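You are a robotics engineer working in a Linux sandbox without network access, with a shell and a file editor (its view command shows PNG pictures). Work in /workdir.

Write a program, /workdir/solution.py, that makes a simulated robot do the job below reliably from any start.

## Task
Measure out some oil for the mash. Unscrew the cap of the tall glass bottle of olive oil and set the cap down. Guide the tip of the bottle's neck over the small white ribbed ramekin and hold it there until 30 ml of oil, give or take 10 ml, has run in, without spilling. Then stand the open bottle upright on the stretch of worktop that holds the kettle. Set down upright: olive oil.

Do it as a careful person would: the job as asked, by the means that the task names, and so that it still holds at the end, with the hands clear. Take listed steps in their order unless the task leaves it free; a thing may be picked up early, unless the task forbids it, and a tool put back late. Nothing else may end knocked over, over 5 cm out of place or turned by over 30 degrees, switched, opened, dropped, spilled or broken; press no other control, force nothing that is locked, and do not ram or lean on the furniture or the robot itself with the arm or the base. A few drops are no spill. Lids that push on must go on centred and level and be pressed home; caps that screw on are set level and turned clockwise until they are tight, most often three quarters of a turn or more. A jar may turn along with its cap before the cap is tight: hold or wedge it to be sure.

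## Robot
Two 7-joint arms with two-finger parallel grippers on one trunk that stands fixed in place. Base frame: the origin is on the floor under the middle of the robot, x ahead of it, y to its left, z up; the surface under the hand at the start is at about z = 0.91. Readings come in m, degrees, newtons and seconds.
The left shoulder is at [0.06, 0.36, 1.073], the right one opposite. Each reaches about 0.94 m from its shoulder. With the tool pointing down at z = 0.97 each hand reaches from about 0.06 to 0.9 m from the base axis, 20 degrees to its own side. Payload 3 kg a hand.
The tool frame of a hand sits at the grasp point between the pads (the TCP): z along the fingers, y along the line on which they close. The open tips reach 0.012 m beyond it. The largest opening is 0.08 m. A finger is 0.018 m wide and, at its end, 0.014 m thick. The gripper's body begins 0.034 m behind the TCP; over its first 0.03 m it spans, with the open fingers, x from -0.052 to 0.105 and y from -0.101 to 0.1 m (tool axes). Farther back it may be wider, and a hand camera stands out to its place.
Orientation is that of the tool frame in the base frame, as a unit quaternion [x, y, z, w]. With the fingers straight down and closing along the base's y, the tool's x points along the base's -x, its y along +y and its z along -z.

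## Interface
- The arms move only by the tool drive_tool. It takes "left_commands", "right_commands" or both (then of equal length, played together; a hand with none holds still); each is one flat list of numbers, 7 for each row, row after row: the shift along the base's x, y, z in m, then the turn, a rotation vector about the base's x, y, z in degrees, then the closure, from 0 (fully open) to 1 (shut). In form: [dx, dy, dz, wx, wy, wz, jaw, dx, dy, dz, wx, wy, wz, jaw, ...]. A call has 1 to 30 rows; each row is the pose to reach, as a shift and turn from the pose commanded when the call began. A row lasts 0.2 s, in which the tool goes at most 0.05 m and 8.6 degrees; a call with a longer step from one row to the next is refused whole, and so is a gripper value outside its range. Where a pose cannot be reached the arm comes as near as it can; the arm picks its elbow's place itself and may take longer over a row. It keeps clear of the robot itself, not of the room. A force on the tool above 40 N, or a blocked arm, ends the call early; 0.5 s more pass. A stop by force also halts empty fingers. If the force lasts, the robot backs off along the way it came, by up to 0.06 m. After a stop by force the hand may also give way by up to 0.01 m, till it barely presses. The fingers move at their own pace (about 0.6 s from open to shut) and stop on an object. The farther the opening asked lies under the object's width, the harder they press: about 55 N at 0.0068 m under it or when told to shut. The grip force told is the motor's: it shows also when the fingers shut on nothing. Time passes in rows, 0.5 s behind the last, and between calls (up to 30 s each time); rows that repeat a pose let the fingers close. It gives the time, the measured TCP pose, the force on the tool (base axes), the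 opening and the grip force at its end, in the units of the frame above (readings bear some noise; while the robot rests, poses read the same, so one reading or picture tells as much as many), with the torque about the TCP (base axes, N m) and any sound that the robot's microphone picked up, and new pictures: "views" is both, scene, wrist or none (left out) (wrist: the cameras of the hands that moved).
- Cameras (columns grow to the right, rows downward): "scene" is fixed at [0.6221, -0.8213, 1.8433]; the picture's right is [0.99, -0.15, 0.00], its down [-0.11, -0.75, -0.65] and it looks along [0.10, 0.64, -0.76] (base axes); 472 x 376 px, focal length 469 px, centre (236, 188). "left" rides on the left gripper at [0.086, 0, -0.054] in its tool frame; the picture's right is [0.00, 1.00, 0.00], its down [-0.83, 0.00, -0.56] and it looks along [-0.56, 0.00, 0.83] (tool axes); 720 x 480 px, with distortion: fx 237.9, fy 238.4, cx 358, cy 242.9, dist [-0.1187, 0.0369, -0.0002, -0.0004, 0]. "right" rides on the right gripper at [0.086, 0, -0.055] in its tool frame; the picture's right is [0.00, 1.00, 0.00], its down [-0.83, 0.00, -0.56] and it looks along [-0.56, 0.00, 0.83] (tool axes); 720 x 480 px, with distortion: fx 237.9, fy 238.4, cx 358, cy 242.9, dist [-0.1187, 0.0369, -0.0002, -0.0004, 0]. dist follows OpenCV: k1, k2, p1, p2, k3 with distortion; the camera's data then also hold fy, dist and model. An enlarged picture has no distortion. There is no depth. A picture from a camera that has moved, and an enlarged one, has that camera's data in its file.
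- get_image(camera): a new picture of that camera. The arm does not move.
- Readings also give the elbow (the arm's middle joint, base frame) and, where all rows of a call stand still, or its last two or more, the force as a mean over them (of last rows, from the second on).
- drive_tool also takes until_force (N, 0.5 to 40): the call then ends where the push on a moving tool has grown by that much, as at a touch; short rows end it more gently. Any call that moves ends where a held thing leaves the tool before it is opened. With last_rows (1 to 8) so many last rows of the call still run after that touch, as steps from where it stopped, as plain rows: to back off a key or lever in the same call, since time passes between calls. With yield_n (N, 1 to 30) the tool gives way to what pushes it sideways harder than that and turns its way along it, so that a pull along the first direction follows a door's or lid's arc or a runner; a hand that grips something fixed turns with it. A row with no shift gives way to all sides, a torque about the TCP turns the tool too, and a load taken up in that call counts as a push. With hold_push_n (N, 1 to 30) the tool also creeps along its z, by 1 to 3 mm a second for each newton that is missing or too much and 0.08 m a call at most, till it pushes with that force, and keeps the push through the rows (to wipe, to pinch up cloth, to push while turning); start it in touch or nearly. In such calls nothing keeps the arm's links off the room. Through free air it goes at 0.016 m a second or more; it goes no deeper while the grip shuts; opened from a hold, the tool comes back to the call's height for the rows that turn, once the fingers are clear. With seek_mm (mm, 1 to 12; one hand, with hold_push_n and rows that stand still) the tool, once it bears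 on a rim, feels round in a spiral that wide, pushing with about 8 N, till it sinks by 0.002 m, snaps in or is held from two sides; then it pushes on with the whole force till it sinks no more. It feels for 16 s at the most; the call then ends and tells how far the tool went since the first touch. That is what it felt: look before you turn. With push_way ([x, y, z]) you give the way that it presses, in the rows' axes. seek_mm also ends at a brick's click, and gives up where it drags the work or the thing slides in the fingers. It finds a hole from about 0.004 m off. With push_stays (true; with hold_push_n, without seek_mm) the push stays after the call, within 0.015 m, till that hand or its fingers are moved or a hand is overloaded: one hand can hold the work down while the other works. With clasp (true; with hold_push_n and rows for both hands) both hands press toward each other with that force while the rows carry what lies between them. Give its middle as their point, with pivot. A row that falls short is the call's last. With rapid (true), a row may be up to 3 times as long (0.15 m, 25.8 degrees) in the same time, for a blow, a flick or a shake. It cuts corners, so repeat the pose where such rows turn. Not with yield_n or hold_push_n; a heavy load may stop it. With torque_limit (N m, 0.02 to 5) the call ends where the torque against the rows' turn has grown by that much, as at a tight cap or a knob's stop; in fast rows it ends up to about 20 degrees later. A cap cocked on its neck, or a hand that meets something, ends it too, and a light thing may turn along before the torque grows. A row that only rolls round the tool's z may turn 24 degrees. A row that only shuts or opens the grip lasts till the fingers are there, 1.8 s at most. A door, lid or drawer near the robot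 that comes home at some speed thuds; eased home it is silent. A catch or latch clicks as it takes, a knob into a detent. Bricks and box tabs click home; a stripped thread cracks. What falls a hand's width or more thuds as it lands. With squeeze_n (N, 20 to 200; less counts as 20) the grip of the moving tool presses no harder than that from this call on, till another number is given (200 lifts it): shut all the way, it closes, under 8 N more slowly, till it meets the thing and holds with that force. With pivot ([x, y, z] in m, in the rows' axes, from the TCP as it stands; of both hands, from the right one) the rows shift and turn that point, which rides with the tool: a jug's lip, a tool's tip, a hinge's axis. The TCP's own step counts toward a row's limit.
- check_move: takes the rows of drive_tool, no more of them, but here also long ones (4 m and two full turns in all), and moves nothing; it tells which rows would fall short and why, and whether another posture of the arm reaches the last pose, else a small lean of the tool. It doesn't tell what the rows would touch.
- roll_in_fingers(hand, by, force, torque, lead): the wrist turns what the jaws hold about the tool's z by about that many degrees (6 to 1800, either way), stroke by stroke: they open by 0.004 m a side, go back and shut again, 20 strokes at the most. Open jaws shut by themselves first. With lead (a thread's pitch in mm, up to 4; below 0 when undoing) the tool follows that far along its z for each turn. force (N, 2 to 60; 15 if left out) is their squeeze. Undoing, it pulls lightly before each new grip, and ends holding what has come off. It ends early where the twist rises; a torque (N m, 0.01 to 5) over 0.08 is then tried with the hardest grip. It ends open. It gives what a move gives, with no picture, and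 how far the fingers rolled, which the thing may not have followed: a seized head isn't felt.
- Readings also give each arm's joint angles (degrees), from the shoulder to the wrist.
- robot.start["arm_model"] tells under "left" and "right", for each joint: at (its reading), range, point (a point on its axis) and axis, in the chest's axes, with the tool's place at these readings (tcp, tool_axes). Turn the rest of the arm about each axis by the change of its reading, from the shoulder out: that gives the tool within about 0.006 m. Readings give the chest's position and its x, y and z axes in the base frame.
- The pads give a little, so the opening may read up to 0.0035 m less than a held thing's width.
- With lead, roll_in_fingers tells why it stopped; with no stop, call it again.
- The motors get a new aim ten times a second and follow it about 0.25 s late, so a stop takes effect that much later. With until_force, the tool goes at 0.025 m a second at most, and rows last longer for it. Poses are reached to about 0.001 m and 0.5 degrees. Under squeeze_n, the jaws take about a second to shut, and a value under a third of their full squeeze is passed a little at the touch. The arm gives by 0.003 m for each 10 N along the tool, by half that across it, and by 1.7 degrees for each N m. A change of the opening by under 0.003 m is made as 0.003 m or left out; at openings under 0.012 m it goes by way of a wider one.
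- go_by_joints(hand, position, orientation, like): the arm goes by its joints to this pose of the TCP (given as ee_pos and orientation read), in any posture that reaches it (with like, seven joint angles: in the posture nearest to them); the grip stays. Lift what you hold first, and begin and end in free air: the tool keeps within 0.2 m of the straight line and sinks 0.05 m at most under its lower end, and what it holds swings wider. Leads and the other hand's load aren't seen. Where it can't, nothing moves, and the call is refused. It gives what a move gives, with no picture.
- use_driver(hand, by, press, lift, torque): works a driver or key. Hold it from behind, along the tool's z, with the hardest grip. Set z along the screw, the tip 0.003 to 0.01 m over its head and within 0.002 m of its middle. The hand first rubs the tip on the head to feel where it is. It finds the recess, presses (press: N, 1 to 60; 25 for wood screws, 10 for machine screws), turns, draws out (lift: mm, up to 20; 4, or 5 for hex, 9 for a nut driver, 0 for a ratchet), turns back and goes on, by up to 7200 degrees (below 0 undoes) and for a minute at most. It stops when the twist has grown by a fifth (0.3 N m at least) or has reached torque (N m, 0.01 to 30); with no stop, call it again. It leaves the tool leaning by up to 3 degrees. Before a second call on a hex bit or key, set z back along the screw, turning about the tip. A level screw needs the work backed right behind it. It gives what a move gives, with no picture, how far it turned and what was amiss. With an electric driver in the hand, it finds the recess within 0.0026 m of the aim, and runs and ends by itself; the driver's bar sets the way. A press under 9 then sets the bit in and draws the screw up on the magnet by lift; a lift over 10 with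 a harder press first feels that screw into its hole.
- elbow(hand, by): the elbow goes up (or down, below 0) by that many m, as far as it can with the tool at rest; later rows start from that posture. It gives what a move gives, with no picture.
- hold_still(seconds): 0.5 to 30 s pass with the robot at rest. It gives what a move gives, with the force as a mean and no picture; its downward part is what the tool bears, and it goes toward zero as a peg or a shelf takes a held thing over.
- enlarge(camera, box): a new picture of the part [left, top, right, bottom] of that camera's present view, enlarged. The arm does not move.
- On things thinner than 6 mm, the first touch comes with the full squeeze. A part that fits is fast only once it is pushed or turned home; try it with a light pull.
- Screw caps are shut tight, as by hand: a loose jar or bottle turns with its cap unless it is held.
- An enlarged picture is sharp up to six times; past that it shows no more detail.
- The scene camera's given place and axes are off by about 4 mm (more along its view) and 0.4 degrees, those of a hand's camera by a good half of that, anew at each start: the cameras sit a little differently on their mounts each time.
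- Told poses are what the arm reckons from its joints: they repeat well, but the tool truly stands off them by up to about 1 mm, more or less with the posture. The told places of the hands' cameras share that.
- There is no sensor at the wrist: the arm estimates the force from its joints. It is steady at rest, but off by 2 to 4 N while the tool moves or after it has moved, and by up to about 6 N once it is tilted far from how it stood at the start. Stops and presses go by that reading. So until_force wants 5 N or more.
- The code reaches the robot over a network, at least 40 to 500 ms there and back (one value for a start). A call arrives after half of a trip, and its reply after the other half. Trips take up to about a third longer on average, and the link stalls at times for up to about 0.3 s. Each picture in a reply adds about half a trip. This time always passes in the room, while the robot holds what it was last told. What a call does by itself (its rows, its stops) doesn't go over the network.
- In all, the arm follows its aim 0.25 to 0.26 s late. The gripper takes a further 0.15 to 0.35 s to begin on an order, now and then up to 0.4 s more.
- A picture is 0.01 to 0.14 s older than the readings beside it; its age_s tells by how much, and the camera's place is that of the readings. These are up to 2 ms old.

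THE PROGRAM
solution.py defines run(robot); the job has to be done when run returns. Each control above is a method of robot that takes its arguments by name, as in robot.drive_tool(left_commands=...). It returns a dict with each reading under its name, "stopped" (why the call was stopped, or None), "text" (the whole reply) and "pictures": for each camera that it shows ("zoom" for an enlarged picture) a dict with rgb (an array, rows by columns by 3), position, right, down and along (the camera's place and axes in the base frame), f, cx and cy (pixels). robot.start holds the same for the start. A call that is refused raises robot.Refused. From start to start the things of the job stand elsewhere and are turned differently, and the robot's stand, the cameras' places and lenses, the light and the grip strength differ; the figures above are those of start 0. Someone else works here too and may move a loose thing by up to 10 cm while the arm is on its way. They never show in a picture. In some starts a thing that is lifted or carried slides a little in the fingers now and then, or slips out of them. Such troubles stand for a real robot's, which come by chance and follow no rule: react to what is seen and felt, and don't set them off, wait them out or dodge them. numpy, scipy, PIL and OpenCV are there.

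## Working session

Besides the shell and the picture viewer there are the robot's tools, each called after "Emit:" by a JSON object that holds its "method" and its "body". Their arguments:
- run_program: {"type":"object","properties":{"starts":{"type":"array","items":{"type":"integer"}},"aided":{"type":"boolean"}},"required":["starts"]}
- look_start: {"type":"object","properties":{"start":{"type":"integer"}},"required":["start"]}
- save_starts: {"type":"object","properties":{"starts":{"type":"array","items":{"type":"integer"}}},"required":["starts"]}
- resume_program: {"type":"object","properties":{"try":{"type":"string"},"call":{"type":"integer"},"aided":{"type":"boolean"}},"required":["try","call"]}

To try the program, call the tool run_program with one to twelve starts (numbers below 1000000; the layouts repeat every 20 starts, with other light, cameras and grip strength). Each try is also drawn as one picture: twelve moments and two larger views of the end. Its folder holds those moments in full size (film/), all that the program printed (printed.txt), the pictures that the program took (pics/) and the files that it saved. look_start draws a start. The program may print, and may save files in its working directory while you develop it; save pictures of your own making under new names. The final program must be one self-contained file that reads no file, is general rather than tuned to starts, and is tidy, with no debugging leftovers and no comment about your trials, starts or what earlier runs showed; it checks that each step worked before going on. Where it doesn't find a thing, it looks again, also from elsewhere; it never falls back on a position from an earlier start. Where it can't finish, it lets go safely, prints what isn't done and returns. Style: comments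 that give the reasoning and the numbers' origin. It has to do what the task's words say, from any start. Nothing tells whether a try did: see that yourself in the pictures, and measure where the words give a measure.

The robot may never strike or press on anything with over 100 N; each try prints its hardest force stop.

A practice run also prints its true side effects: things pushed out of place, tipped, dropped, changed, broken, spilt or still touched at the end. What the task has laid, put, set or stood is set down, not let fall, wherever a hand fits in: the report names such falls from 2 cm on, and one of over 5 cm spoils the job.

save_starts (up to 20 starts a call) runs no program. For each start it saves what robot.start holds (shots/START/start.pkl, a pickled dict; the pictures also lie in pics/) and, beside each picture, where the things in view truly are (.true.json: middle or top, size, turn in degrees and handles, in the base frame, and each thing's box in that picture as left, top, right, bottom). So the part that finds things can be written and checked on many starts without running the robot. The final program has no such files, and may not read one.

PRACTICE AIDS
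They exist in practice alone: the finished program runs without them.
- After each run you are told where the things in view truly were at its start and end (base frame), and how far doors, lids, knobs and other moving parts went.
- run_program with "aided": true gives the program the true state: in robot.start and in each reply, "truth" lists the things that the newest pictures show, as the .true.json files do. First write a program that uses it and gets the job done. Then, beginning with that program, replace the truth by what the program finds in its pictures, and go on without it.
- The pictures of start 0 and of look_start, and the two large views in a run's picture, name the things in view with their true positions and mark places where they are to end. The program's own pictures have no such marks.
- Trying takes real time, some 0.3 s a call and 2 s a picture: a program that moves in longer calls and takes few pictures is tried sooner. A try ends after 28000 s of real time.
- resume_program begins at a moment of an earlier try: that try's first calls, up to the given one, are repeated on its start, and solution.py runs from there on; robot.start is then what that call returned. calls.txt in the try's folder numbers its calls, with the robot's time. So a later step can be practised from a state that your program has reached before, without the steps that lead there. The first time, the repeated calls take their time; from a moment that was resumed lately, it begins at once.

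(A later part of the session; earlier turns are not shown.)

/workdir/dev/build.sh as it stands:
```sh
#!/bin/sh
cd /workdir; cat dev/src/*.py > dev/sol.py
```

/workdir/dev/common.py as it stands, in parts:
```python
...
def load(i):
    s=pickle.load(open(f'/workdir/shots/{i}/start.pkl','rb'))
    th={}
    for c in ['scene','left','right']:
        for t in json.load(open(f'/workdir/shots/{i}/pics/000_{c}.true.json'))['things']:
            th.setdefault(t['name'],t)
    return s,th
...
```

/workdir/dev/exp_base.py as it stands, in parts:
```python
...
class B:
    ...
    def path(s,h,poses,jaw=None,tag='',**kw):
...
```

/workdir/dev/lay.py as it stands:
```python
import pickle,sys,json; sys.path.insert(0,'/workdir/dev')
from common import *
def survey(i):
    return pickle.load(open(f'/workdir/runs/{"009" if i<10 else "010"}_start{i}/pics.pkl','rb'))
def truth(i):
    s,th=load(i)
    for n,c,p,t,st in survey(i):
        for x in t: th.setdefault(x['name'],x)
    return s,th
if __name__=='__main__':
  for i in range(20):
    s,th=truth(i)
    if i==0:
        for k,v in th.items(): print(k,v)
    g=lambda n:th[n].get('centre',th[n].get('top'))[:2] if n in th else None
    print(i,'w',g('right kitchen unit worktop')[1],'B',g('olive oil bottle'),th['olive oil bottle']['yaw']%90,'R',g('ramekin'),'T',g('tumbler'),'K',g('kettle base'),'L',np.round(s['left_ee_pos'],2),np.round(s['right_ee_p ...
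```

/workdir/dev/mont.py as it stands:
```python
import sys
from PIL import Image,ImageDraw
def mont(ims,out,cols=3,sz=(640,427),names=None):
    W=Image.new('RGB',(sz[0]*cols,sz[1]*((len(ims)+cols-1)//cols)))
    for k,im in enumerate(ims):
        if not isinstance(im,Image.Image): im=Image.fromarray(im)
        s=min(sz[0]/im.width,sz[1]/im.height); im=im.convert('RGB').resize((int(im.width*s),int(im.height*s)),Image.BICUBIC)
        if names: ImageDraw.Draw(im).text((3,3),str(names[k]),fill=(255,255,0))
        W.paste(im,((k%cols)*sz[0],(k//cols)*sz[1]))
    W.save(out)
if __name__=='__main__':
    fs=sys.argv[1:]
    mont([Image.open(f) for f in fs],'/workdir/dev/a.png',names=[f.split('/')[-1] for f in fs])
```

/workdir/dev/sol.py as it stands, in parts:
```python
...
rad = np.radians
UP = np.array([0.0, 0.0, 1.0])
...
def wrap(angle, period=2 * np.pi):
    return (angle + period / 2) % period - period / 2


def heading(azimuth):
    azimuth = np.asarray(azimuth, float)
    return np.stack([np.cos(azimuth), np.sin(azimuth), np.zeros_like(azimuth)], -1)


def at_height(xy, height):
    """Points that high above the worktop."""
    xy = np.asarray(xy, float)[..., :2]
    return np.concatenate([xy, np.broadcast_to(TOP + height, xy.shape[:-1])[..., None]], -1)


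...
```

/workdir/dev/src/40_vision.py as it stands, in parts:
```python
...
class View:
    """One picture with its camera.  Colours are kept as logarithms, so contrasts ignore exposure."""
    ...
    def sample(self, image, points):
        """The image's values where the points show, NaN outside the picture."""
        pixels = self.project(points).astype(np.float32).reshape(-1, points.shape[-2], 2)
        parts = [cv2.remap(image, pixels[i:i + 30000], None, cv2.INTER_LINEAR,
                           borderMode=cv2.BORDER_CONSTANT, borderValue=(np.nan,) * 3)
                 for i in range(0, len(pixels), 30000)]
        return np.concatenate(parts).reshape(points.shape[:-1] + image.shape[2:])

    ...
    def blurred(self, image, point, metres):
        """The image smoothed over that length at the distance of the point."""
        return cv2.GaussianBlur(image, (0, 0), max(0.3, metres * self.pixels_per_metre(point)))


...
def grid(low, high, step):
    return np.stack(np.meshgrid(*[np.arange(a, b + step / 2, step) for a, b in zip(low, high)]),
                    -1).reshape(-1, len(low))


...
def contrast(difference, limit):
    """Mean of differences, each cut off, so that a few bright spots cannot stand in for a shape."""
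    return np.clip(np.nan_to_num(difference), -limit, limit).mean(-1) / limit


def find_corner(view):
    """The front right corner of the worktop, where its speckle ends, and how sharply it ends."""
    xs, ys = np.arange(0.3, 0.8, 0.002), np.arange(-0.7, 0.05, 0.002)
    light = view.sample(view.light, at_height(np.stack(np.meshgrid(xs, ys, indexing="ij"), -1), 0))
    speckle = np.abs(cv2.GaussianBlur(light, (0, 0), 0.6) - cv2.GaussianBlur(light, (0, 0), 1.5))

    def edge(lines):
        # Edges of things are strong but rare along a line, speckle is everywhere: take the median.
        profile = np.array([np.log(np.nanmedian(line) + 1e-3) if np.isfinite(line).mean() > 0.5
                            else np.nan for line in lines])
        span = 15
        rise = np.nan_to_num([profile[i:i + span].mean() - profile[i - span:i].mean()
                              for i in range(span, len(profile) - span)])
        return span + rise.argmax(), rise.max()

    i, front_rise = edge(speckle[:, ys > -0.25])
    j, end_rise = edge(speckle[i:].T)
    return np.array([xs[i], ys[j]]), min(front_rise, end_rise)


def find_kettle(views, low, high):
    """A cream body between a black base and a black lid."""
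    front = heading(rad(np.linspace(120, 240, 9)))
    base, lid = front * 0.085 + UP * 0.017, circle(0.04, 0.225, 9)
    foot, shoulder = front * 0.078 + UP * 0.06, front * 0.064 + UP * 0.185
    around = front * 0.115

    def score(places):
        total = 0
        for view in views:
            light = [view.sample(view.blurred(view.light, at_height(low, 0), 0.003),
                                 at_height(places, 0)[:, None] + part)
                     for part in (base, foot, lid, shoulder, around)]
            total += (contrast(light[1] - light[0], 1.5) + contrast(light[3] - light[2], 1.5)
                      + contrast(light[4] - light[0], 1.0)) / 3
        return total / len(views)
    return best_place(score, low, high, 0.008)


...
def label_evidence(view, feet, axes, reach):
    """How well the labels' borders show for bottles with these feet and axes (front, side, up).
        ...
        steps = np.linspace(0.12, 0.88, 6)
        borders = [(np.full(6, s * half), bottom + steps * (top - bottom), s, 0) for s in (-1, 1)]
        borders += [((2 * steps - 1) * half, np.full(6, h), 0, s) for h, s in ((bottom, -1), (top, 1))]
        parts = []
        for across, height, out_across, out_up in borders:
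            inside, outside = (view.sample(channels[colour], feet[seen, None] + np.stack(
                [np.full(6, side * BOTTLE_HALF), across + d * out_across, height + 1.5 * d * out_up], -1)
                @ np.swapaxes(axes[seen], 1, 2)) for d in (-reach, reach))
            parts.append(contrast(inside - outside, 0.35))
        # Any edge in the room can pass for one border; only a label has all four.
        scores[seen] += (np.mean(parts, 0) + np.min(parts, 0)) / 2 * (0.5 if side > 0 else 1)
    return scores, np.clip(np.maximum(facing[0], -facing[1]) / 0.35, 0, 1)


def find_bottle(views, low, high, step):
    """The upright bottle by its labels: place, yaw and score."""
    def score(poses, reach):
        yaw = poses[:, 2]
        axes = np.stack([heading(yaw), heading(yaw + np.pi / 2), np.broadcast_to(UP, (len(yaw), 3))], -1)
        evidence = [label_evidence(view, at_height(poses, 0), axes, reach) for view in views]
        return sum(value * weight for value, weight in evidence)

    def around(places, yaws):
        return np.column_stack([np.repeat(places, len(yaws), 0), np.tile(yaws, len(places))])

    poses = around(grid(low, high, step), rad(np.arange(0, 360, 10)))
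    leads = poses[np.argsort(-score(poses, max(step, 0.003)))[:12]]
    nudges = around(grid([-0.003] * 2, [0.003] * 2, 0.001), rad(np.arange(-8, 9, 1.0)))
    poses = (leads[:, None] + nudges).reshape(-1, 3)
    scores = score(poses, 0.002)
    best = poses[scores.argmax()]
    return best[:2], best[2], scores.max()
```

View /workdir/dev/a.png

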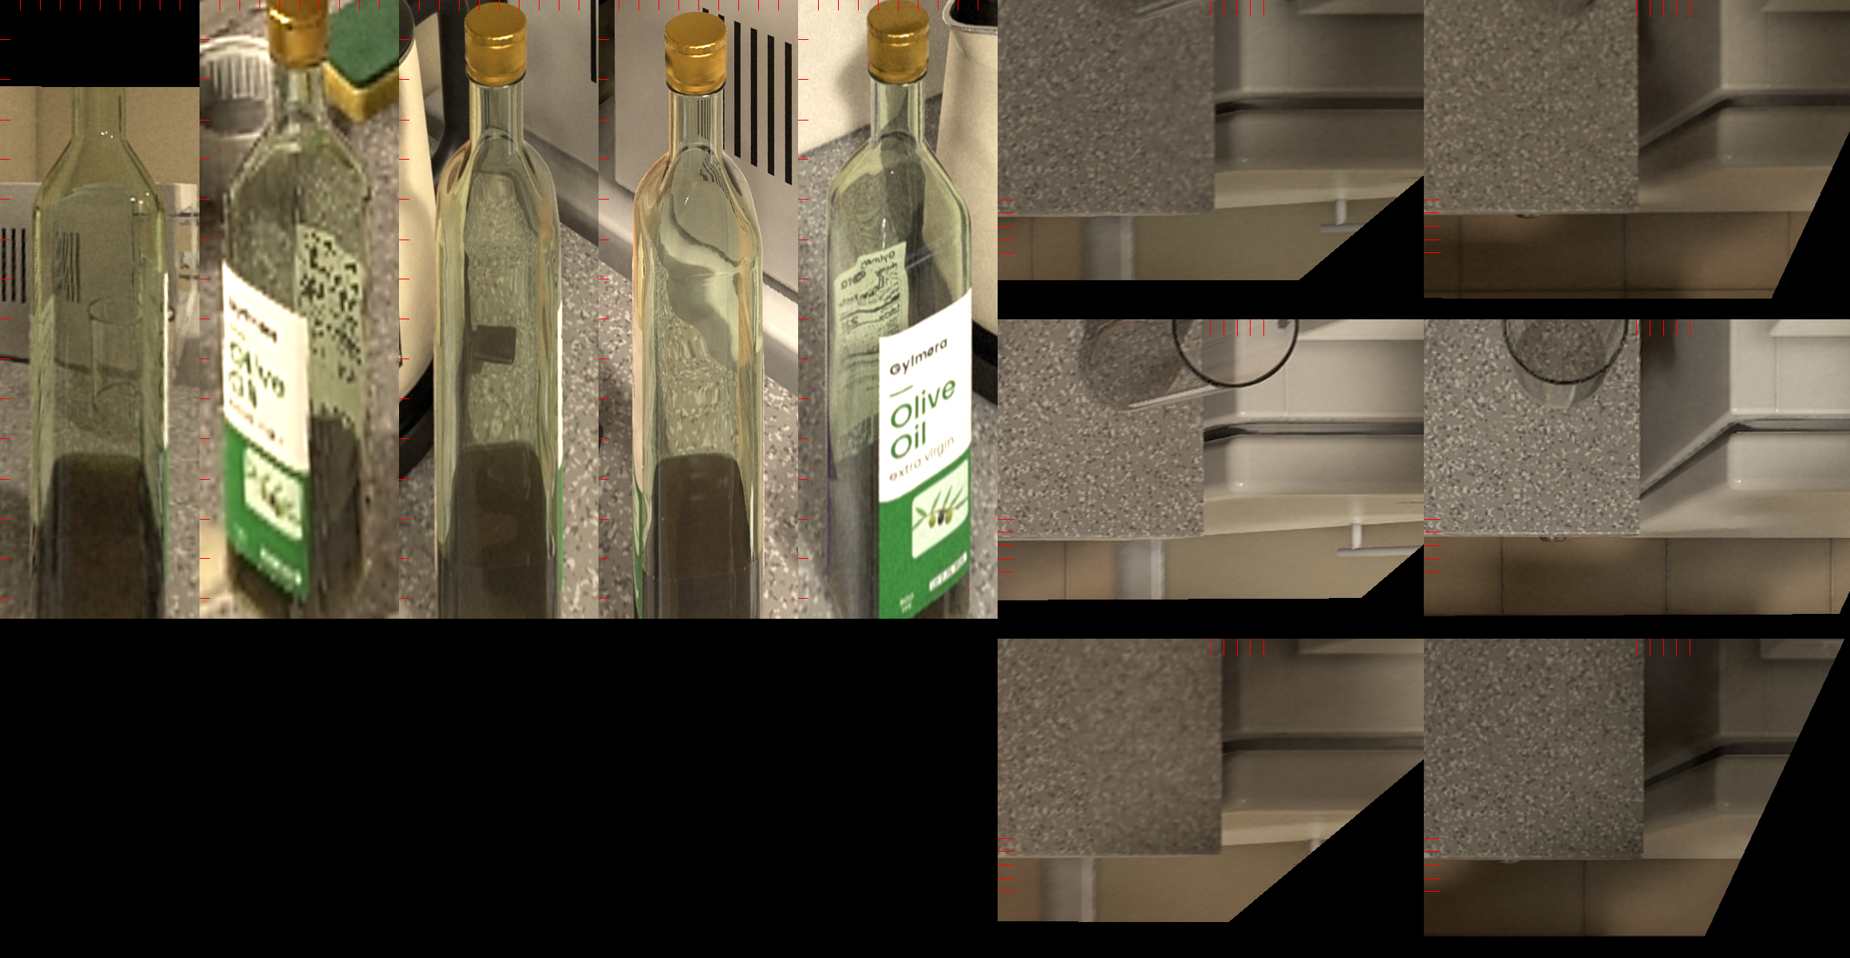

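```bash
cd /workdir; python - <<'E'
p='dev/src/40_vision.py'; s=open(p).read()
a=s.index('    speckle = np.abs(cv2.Gauss'); b=s.index('def find_kettle')
s=s[:a]+'''
    def edge(lines):
        # Straight edges do not vary along a line and those of things are rare on it: speckle remains.
        rough = np.abs(lines[:, 2:] - lines[:, :-2])
        profile = np.array([np.log(np.nanmedian(line) + 0.004) if np.isfinite(line).mean() > 0.5
                            else np.nan for line in rough])
        span = 15
        rise = np.nan_to_num([profile[i:i + span].mean() - profile[i - span:i].mean()
                              for i in range(span, len(profile) - span)])
        return span + rise.argmax(), rise.max()

    i, front_rise = edge(light[:, ys > -0.25])
    j, end_rise = edge(light[i:].T)
    return np.array([xs[i], ys[j]]), min(front_rise, end_rise)


'''+s[b:]
a=s.index('def find_bottle')
s=s[:a]+'''# The bottle's cross-sections: (height, half the length of a flat, radius of the corners).
OUTLINE = np.array([(h, 0.019, 0.012) for h in np.arange(0.015, 0.2, 0.012)]
                   + [(0.212, 0.012, 0.014), (0.222, 0.006, 0.0145)]
                   + [(h, 0.0, 0.0135) for h in np.arange(0.24, 0.272, 0.006)])


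def outline_evidence(view, feet, axes, reach, sections=OUTLINE):
    """How well the glass's outline shows, up to 1: it darkens what is behind it, red and blue most."""
    height, flat, radius = sections.T
    eye = np.einsum("nij,ni->nj", axes, view.origin - feet)[:, :2]      # in the bottle's own axes
    sight = -eye / np.linalg.norm(eye, axis=1, keepdims=True)
    channel = view.blurred(view.light + 2 * (view.light - view.log[..., 1]), feet.mean(0), reach / 4)
    sides = []
    for sign in (-1, 1):
        outward = sign * sight[:, None, ::-1] * [1, -1]
        for _ in range(2):      # the line of sight touches the corner that stands out furthest
            corner = np.sign(outward) * flat[:, None]
            tangent = corner + outward * radius[:, None] - eye[:, None]
            outward = sign * tangent[..., ::-1] * [1, -1] / np.linalg.norm(tangent, axis=2, keepdims=True)
        inside, outside = (view.sample(channel, feet[:, None] + np.dstack(
            [corner + outward * (radius[:, None] + d), np.tile(height, (len(feet), 1))])
            @ np.swapaxes(axes, 1, 2)) for d in (-reach, reach))
        sides.append(contrast(outside - inside, 0.25))
    return (np.mean(sides, 0) + np.min(sides, 0)) / 2


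def upright(yaw):
    return np.stack([heading(yaw), heading(yaw + np.pi / 2), np.broadcast_to(UP, yaw.shape + (3,))], -1)


def find_bottle(views, low, high, step):
    """The standing bottle by its labels and outline: place, yaw, and how well a label was seen."""
    def score(poses, reach):
        feet, axes = at_height(poses, 0), upright(poses[:, 2])
        labels = sum(np.prod(label_evidence(view, feet, axes, reach), 0) for view in views)
        return labels + sum(0.5 * outline_evidence(view, feet, axes, reach) for view in views), labels

    def around(places, yaws):
        return np.column_stack([np.repeat(places, len(yaws), 0), np.tile(yaws, len(places))])

    poses = around(grid(low, high, step), rad(np.arange(0, 360, 10)))
    poses = poses[np.argsort(-score(poses, max(step, 0.003))[0])]
    # Follow up the best of each quarter turn: half of the front label can pass for the back label.
    leads = np.concatenate([poses[poses[:, 2] // (np.pi / 2) == k][:3] for k in range(4)])
    nudges = around(grid([-0.003] * 2, [0.003] * 2, 0.001), rad(np.arange(-8, 9, 1.0)))
    poses = (leads[:, None] + nudges).reshape(-1, 3)
    scores, labels = score(poses, 0.002)
    best = scores.argmax()
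    return poses[best, :2], poses[best, 2], labels[best]
'''
s=s.replace("(0.5 if side > 0 else 1)","(0.55 if side > 0 else 0.9)")
open(p,'w').write(s)
E
dev/build.sh; cat > /tmp/t.py <<'E'
import sys,time; sys.path.insert(0,'dev')
from lay import *; from sol import *
np.set_printoptions(suppress=True,precision=3,linewidth=200)
for i in range(20):
    s,th=truth(i); yw=th['right kitchen unit worktop']['top'][1]; g=lambda n:np.array(th[n]['centre'][:2]) if n in th else np.zeros(2)
    V=[View(p) for n,c,p,t,st in survey(i) if n=='top']; F=[View(p) for n,c,p,t,st in survey(i) if n=='full']; Z=[View(p) for n,c,p,t,st in survey(i) if n=='bottle']; t=time.time()
    c,cs=find_corner(V[1]); C=np.array([.478,yw-.261]); B=g('olive oil bottle'); Y=rad(th['olive oil bottle']['yaw']-90)
    print(i,'corner',c-C,'%.2f'%cs,end=' ')
    for vs in ([Z[0]],[Z[1]],Z):
        b,y,bs=find_bottle(vs,B-.006,B+.006,.003); print('|',b-B,'%.0f %.2f'%(np.degrees(wrap(y-Y)),bs),'(%.2f)'%outline_evidence(vs[0],at_height(b,0)[None],upright(np.array([y])),.002)[0],end=' ')
    t=time.time(); b,y,bs=find_bottle(V,B-.13,B+.13,.005); print('| G',b-B,'%.0f %.2f %.1fs'%(np.degrees(wrap(y-Y)),bs,time.time()-t))
P=pickle.load(open(f'runs/002_start5/pics.pkl','rb'))
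for n,c,p,t,st in P:
    if n[:3]=='pre' and c=='left':
        B=np.array([.642,-.133]); pl=grid(B-.03,B+.03,.001); sc=outline_evidence(View(p),at_height(pl,0),upright(np.full(len(pl),rad(17))),.002); print(n,pl[sc.argmax()]-B,sc.max(),np.percentile(sc,[50,90,99]))
E
python /tmp/t.py
```

```text
0 corner [ 0.002 -0.004] 0.84 | [-0.006 -0.002] 33 0.23 (0.07) | [-0.001  0.002] -2 0.97 (0.30) | [-0.002  0.002] 1 0.96 (-0.02) | G [-0.002  0.001] 1 0.72 4.4s
1 corner [ 0.004 -0.002] 0.50 | [ 0.004 -0.004] 175 0.24 (0.29) | [ 0.002 -0.006] 1 1.06 (0.18) | [ 0.002 -0.005] -1 0.97 (0.14) | G [ 0.001 -0.007] 3 0.82 4.1s
2 corner [-0.002 -0.004] 0.33 | [-0.001  0.005] 79 0.06 (0.57) | [-0.001 -0.003] -1 0.90 (0.21) | [-0.002 -0.003] 0 0.84 (0.27) | G [-0.003 -0.002] 2 0.89 4.3s
3 corner [-0.002 -0.008] 0.81 | [-0.001  0.001] 1 0.60 (0.29) | [0.002 0.009] 172 0.28 (0.18) | [-0.001  0.002] -1 0.63 (0.21) | G [-0.001  0.002] -1 0.63 4.0s
4 corner [ 0.002 -0.004] 0.89 | [0.    0.003] 78 0.10 (0.42) | [ 0.    -0.001] 1 0.90 (0.33) | [-0.001 -0.001] 0 0.87 (0.23) | G [ 0.001 -0.003] -4 0.84 4.5s
5 corner [-0.002 -0.008] 0.85 | [-0.002  0.003] -72 0.17 (0.42) | [-0.004 -0.002] 3 1.04 (0.27) | [-0.005 -0.002] 4 0.83 (0.19) | G [-0.005 -0.002] 3 0.75 4.0s
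6 corner [ 0.002 -0.008] 1.17 | [-0.002  0.009] 0 0.92 (-0.07) | [ 0.    -0.005] -1 0.92 (0.31) | [ 0.    -0.005] -5 0.79 (0.11) | G [ 0.006 -0.013] 173 0.96 4.5s
7 corner [-0.002 -0.008] 0.63 | [ 0.001 -0.001] 2 0.90 (0.34) | [0.009 0.008] 83 0.15 (0.56) | [ 0.001 -0.001] 1 0.89 (0.33) | G [-0.002 -0.001] -1 1.01 4.2s
8 corner [-0.004 -0.004] 1.04 | [ 0.    -0.005] -96 0.08 (0.36) | [-0.002  0.008] 171 0.00 (0.83) | [-0.001  0.009] -6 0.00 (0.38) | G [ 0.009 -0.044] -69 0.17 4.0s
9 corner [ 0.002 -0.024] 0.90 | [-0.004  0.002] 2 0.76 (0.61) | [ 0.008 -0.004] -101 0.11 (0.38) | [-0.005  0.001] 3 0.71 (0.61) | G [-0.005  0.001] 3 0.69 4.1s
10 corner [-0.002 -0.026] 0.79 | [ 0.006 -0.005] -176 0.29 (0.47) | [-0.002  0.002] -3 0.81 (0.66) | [-0.003  0.002] 0 1.01 (0.12) | G [-0.003  0.001] 1 0.82 3.9s
11 corner [ 0.004 -0.012] 0.78 | [-0.002 -0.002] 2 0.90 (0.35) | [0.007 0.005] -33 0.16 (0.44) | [ 0.001 -0.002] 2 0.89 (0.31) | G [-0.002 -0.003] 1 0.92 4.2s
12 corner [ 0.002 -0.026] 0.77 | [0.004 0.007] 2 1.00 (0.02) | [ 0.    -0.002] 1 0.72 (0.25) | [0.004 0.007] -2 1.04 (0.06) | G [0.003 0.009] 2 0.89 4.3s
13 corner [-0.002 -0.054] 0.43 | [-0.002 -0.003] -4 1.07 (0.52) | [-0.006 -0.009] 1 0.76 (0.22) | [-0.002 -0.003] -4 1.10 (0.52) | G [-0.003 -0.003] -3 0.93 4.3s
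14 corner [ 0.002 -0.004] 0.52 | [0.002 0.   ] -69 0.17 (0.40) | [-0.002 -0.005] 4 1.03 (0.26) | [-0.002 -0.005] 4 1.02 (-0.39) | G [-0.003 -0.005] 5 0.78 4.3s
15 corner [ 0.    -0.008] 0.94 | [-0.002 -0.002] -4 0.87 (0.26) | [-0.003 -0.007] 2 0.70 (0.13) | [-0.002 -0.001] 1 0.93 (0.19) | G [-0.002 -0.001] 2 0.96 4.1s
16 corner [ 0.    -0.004] 0.61 | [-0.007  0.002] 1 0.67 (0.36) | [-0.002 -0.002] -2 0.55 (0.09) | [-0.001 -0.002] -2 0.71 (0.25) | G [-0.005  0.   ] 2 0.55 4.3s
17 corner [0.002 0.   ] 0.85 | [0. 0.] -5 1.00 (0.18) | [-0.002 -0.005] -2 1.08 (0.25) | [-0.002 -0.003] 4 1.18 (0.12) | G [-0.002  0.002] -4 0.92 4.1s
18 corner [ 0.002 -0.004] 1.18 | [0.002 0.006] 8 0.90 (0.29) | [-0.001 -0.002] 3 0.59 (0.10) | [0.001 0.004] 8 1.06 (0.03) | G [-0.002 -0.001] 0 1.10 4.4s
19 corner [0.002 0.   ] 0.63 | [0.    0.006] 0 1.07 (-0.13) | [-0.001  0.001] 3 0.96 (0.51) | [-0.001  0.001] 2 1.11 (-0.10) | G [-0.002  0.   ] 3 0.93 4.1s
pre [ 0.004 -0.012] 0.49753207 [0.017 0.155 0.338]
pre2 [ 0.002 -0.007] 0.57702315 [0.001 0.131 0.385]
```

```bash
cd /workdir; python - <<'E'
p='dev/src/40_vision.py'; s=open(p).read()
s=s.replace("        rough = np.abs(lines[:, 2:] - lines[:, :-2])\n","        rough = np.abs(cv2.blur(lines, (2, 1))[:, 3:] - cv2.blur(lines, (2, 1))[:, :-3])\n")
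s=s.replace("        rough = np.abs(cv2.blur(lines, (2, 1))[:, 3:] - cv2.blur(lines, (2, 1))[:, :-3])\n","        rough = np.abs(np.diff(lines[:, 1:] + lines[:, :-1], 1)[:, 2:] - np.diff(lines[:, 1:] + lines[:, :-1], 1)[:, :-2])\n")
open(p,'w').write(s)
E
dev/build.sh; cat > /tmp/t.py <<'E'
import sys,time; sys.path.insert(0,'dev')
from lay import *; from sol import *
np.set_printoptions(suppress=True,precision=2,linewidth=250)
from mont import mont
ims=[]
for i in (2,9,12,13):
    s,th=truth(i); yw=th['right kitchen unit worktop']['top'][1]
    V=[View(p) for n,c,p,t,st in survey(i) if n=='top']; view=V[1]
    xs, ys = np.arange(0.3, 0.8, 0.002), np.arange(-0.7, 0.05, 0.002)
    light = view.sample(view.light, at_height(np.stack(np.meshgrid(xs, ys, indexing="ij"), -1), 0))
    L=light[90:].T; a=L[:,1:]+L[:,:-1]; r=np.abs(2*a[:,2:-2]-a[:,4:]-a[:,:-4])
    j=int((yw-.261+.7)/.002); print(i,np.log(np.nanmedian(r,1)+.004)[j-40:j+16:2]); print('  ',np.nanmedian(np.abs(L[2:]-L[:-2]),1)[j-41:j+15:2])
    ims.append(np.clip(np.nan_to_num(np.exp(light))*1.5,0,255).astype(np.uint8))
mont(ims,'dev/a.png',2,(750,500))
E
python /tmp/t.py 2>&1 | grep -v -i warn
```

```text
  j=int((yw-.261+.7)/.002); print(i,np.log(np.nanmedian(r,1)+.004)[j-40:j+16:2]); print('  ',np.nanmedian(np.abs(L[2:]-L[:-2]),1)[j-41:j+15:2])
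2 [-2.6  -2.62 -2.68 -2.8  -2.77 -2.77 -2.68 -2.44 -2.28 -2.48 -2.41 -2.22 -2.38 -2.22 -2.56 -2.58 -2.57 -2.56 -2.53 -2.38 -2.02 -1.92 -1.91 -2.08 -2.15 -2.01 -2.03 -2.32]
   [0.05 0.04 0.03 0.03 0.03 0.16 0.17 0.06 0.04 0.04 0.03 0.04 0.04 0.03 0.04 0.04 0.03 0.04 0.03 0.16 0.29 0.04 0.05 0.04 0.05 0.06 0.05 0.05]
9 [-3.89 -3.9  -4.09 -4.   -3.35 -3.35 -3.55 -3.54 -3.61 -3.66 -3.69 -3.5  -3.65 -3.45 -3.29 -2.98 -2.82 -3.11 -2.98 -3.11 -2.96 -2.13 -1.96 -1.94 -2.19 -2.12 -2.1  -2.15]
   [0.03 0.02 0.02 0.01 0.34 0.16 0.04 0.03 0.02 0.02 0.02 0.02 0.04 0.07 0.17 0.24 0.07 0.04 0.02 0.03 0.08 0.71 0.07 0.05 0.06 0.05 0.05 0.04]
12 [-3.89 -3.73 -3.95 -3.69 -3.49 -3.3  -3.43 -3.57 -3.45 -3.8  -3.37 -3.64 -3.48 -3.34 -3.2  -2.95 -3.02 -3.18 -3.   -3.12 -2.84 -1.92 -2.25 -2.3  -2.19 -2.36 -2.42 -2.38]
   [0.03 0.02 0.02 0.05 0.34 0.11 0.04 0.03 0.02 0.01 0.02 0.03 0.04 0.08 0.23 0.18 0.06 0.02 0.03 0.03 0.25 0.58 0.05 0.04 0.06 0.03 0.05 0.04]
13 [-3.09 -3.3  -3.23 -3.44 -3.24 -2.77 -2.55 -2.69 -2.59 -2.64 -2.42 -2.31 -2.57 -2.5  -2.55 -2.47 -2.51 -2.58 -2.24 -2.15 -1.71 -1.73 -1.83 -1.81 -1.85 -1.89 -1.86 -1.93]
   [0.05 0.04 0.03 0.02 0.03 0.24 0.13 0.08 0.06 0.04 0.04 0.03 0.04 0.04 0.04 0.03 0.03 0.03 0.04 0.29 0.19 0.06 0.05 0.06 0.05 0.06 0.06 0.05]
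```

View /workdir/dev/a.png

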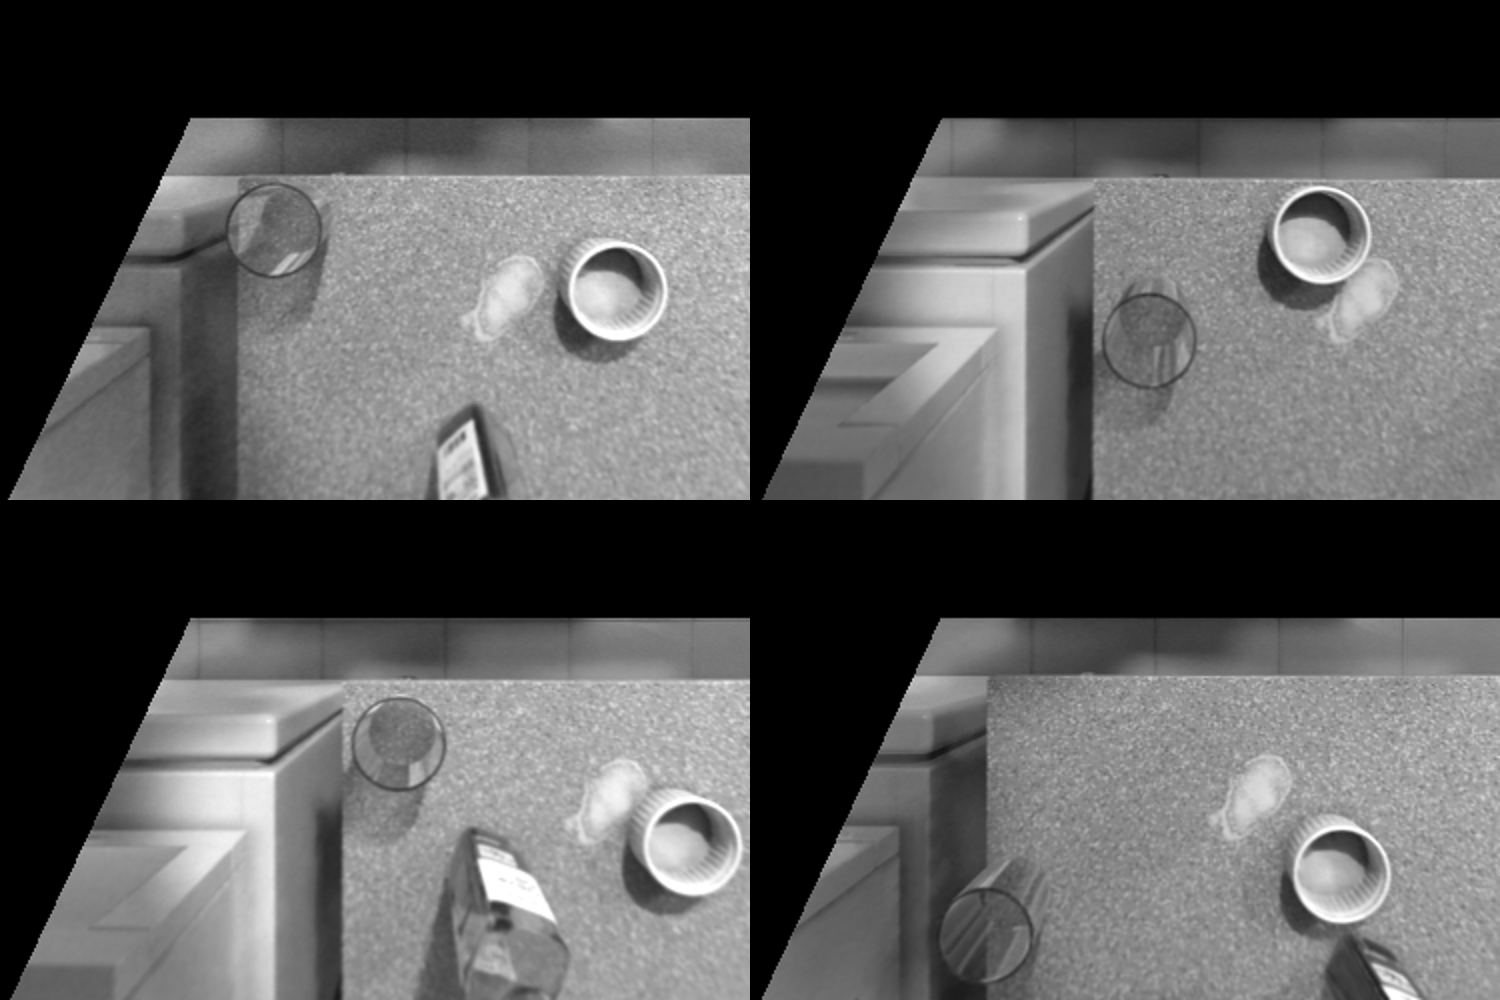

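```bash
cd /workdir; python - <<'E'
p='dev/src/40_vision.py'; s=open(p).read()
a=s.index('    def edge(lines)'); b=s.index('    i, front_rise')
s=s[:a]+'''    def edge(lines):
        """The line with a step in brightness all along it and more speckle after it than before."""
        whole = np.isfinite(lines).mean(1) > 0.5
        lines = np.where(whole[:, None], lines, 0)
        # Straight edges do not vary along a line and those of things are rare on it: speckle remains.
        rough = np.log(np.nanmedian(np.abs(np.exp(lines[:, 3:]) - np.exp(lines[:, :-3])), 1) + 0.3)
        rough[~whole] = np.nan
        span = 12
        scores = np.nan_to_num([(rough[i:i + span].mean() - rough[i - span:i].mean())
                                * np.sqrt(np.nanmedian(np.abs(lines[i + 1] - lines[i - 1])))
                                for i in range(span, len(lines) - span)])
        return span + scores.argmax(), scores.max()

'''+s[b:]
a=s.index('def find_bottle')
s=s[:a]+'''def find_bottle(views, low, high, step):
    """The standing bottle by its labels: place, yaw and score."""
    def score(poses, reach):
        feet, axes = at_height(poses, 0), upright(poses[:, 2])
        return sum(np.prod(label_evidence(view, feet, axes, reach), 0) for view in views)

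    def around(places, yaws):
        return np.column_stack([np.repeat(places, len(yaws), 0), np.tile(yaws, len(places))])

    poses = around(grid(low, high, step), rad(np.arange(0, 360, 10)))
    poses = poses[np.argsort(-score(poses, 0.003))]
    # Follow up the best of each quarter turn: half of the front label can pass for the back label.
    leads = np.concatenate([poses[poses[:, 2] // (np.pi / 2) == k][:3] for k in range(4)])
    nudges = around(grid([-0.003] * 2, [0.003] * 2, 0.001), rad(np.arange(-8, 9, 1.0)))
    poses = (leads[:, None] + nudges).reshape(-1, 3)
    scores = score(poses, 0.0015)
    # The score is flat over a millimetre or two, so take the middle of its top.
    best = poses[scores.argmax()]
    offsets = np.column_stack([poses[:, :2] - best[:2], wrap(poses[:, 2] - best[2])])
    near_top = (scores > scores.max() - 0.04) & (np.abs(offsets) < [0.006, 0.006, 0.3]).all(1)
    best = best + offsets[near_top].mean(0)
    return best[:2], best[2], scores.max()
'''
s=s.replace("""            parts.append(contrast(inside - outside, 0.35))
""","""            parts.append(contrast(inside - outside, 0.5))
""")
open(p,'w').write(s)
E
dev/build.sh; cat > dev/tv.py <<'E'
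import sys,time; sys.path.insert(0,'dev')
from lay import *; from sol import *
np.set_printoptions(suppress=True,precision=3,linewidth=200)
for i in range(20):
    s,th=truth(i); yw=th['right kitchen unit worktop']['top'][1]; g=lambda n:np.array(th[n]['centre'][:2]) if n in th else np.zeros(2)
    V=[View(p) for n,c,p,t,st in survey(i) if n=='top']; F=[View(p) for n,c,p,t,st in survey(i) if n=='full']; Z=[View(p) for n,c,p,t,st in survey(i) if n=='bottle']; t=time.time()
    c,cs=find_corner(V[1]); C=np.array([.478,yw-.261]); B=g('olive oil bottle'); Y=rad(th['olive oil bottle']['yaw']-90)
    print(i,'corner',c-C,'%.2f'%cs,end=' ')
    for vs in ([Z[0]],[Z[1]],Z):
        b,y,bs=find_bottle(vs,B-.006,B+.006,.003); print('|',b-B,'%.1f %.2f'%(np.degrees(wrap(y-Y)),bs),end=' ')
    t=time.time(); b,y,bs=find_bottle(V,B-.13,B+.13,.004); print('| G',b-B,'%.0f %.2f %.1fs'%(np.degrees(wrap(y-Y)),bs,time.time()-t))
E
python dev/tv.py
```

```text
0 corner [0. 0.] 0.73 | [-0.002 -0.005] 46.9 0.19 | [-0.002  0.003] 1.3 0.83 | [-0.002  0.003] 1.3 0.83 | G [-0.003  0.003] 2 0.55 2.0s
1 corner [ 0.002 -0.002] 0.64 | [ 0.004 -0.005] 175.5 0.18 | [ 0.002 -0.006] 0.0 0.84 | [ 0.002 -0.006] 0.0 0.78 | G [ 0.001 -0.006] 2 0.56 2.0s
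2 corner [-0.004 -0.004] 0.44 | [-0.004 -0.006] -140.5 0.18 | [-0.001 -0.002] -0.8 0.90 | [-0.001 -0.002] -0.8 0.90 | G [-0.002 -0.002] -1 0.71 2.0s
3 corner [-0.002  0.   ] 0.78 | [-0.002  0.001] -0.2 0.55 | [-0.006 -0.006] -0.5 0.25 | [-0.002  0.001] -0.7 0.60 | G [-0.002  0.001] -1 0.45 1.8s
4 corner [ 0.    -0.002] 0.95 | [0.007 0.006] -149.8 0.17 | [-0.001 -0.   ] 0.1 0.88 | [-0.001 -0.   ] 0.1 0.88 | G [-0.001 -0.   ] -1 0.75 2.0s
5 corner [-0.004  0.   ] 0.72 | [ 0.005 -0.009] 176.0 0.19 | [-0.004 -0.003] 1.1 0.82 | [-0.003 -0.003] 0.7 0.78 | G [-0.004 -0.003] 2 0.54 2.0s
6 corner [ 0.    -0.002] 0.88 | [-0.002  0.008] 0.3 0.79 | [ 0.    -0.003] 0.2 0.87 | [ 0.    -0.003] -0.4 0.73 | G [ 0.006 -0.015] 170 0.74 2.0s
7 corner [-0.004  0.   ] 0.58 | [-0.001 -0.001] -0.2 0.90 | [-0.006 -0.003] 2.0 0.32 | [-0.001 -0.001] -0.3 0.94 | G [-0.001 -0.   ] 1 0.97 2.1s
8 corner [-0.004  0.   ] 0.80 | [-0.007 -0.005] -78.6 0.15 | [-0.006  0.004] 65.6 0.13 | [-0.008 -0.003] -81.2 0.20 | G [-0.056  0.009] 93 0.16 1.8s
9 corner [0.    0.002] 0.94 | [-0.005  0.001] 0.3 0.75 | [0.002 0.003] 59.0 0.19 | [-0.005  0.   ] -0.6 0.71 | G [-0.005  0.001] 1 0.60 1.8s
10 corner [-0.004 -0.002] 0.81 | [-0.005  0.004] 0.3 0.19 | [-0.002  0.001] -1.1 0.73 | [-0.003  0.002] -0.2 0.86 | G [-0.003  0.002] 0 0.57 1.8s
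11 corner [ 0.002 -0.004] 0.80 | [-0.002 -0.002] -0.2 0.90 | [0.007 0.006] -30.6 0.13 | [-0.002 -0.002] 0.1 0.93 | G [-0.002 -0.001] 1 0.83 2.2s
12 corner [0.002 0.   ] 0.75 | [0.004 0.007] 0.3 0.90 | [ 0.    -0.001] 0.5 0.61 | [0.004 0.008] 0.4 0.95 | G [0.003 0.008] -0 0.66 2.1s
13 corner [-0.004 -0.004] 0.28 | [-0.002 -0.002] 0.0 1.09 | [-0.006 -0.009] 1.0 0.57 | [-0.002 -0.002] -0.5 1.18 | G [-0.003 -0.001] 1 0.82 2.3s
14 corner [ 0.    -0.002] 0.58 | [-0.     0.005] -0.8 0.26 | [-0.001 -0.007] 0.8 0.91 | [-0.001 -0.007] 0.8 0.87 | G [-0.002 -0.007] 1 0.70 2.1s
15 corner [-0.002 -0.002] 0.80 | [-0.002 -0.   ] -1.4 0.80 | [-0.003 -0.008] 0.8 0.58 | [-0.002 -0.   ] 0.1 0.76 | G [-0.002 -0.   ] -2 0.74 1.8s
16 corner [ 0.    -0.004] 0.54 | [-0.006  0.002] 0.2 0.45 | [-0.002 -0.002] -1.3 0.39 | [-0.001 -0.002] -1.3 0.50 | G [-0.005  0.   ] 2 0.31 1.9s
17 corner [0. 0.] 0.69 | [-0.001  0.003] 0.5 0.96 | [-0.003 -0.006] -1.6 1.03 | [-0.001  0.003] -0.5 1.11 | G [-0.002  0.004] 0 0.74 1.9s
18 corner [0. 0.] 0.89 | [-0.002  0.002] 0.2 0.90 | [-0.001 -0.002] 1.0 0.47 | [0.001 0.005] 9.0 0.97 | G [-0.002  0.001] -1 0.90 1.9s
19 corner [0. 0.] 0.57 | [0.    0.007] -0.1 0.99 | [-0.002 -0.001] 0.1 0.80 | [0.    0.005] -1.0 1.08 | G [0.    0.006] -1 0.88 1.8s
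```

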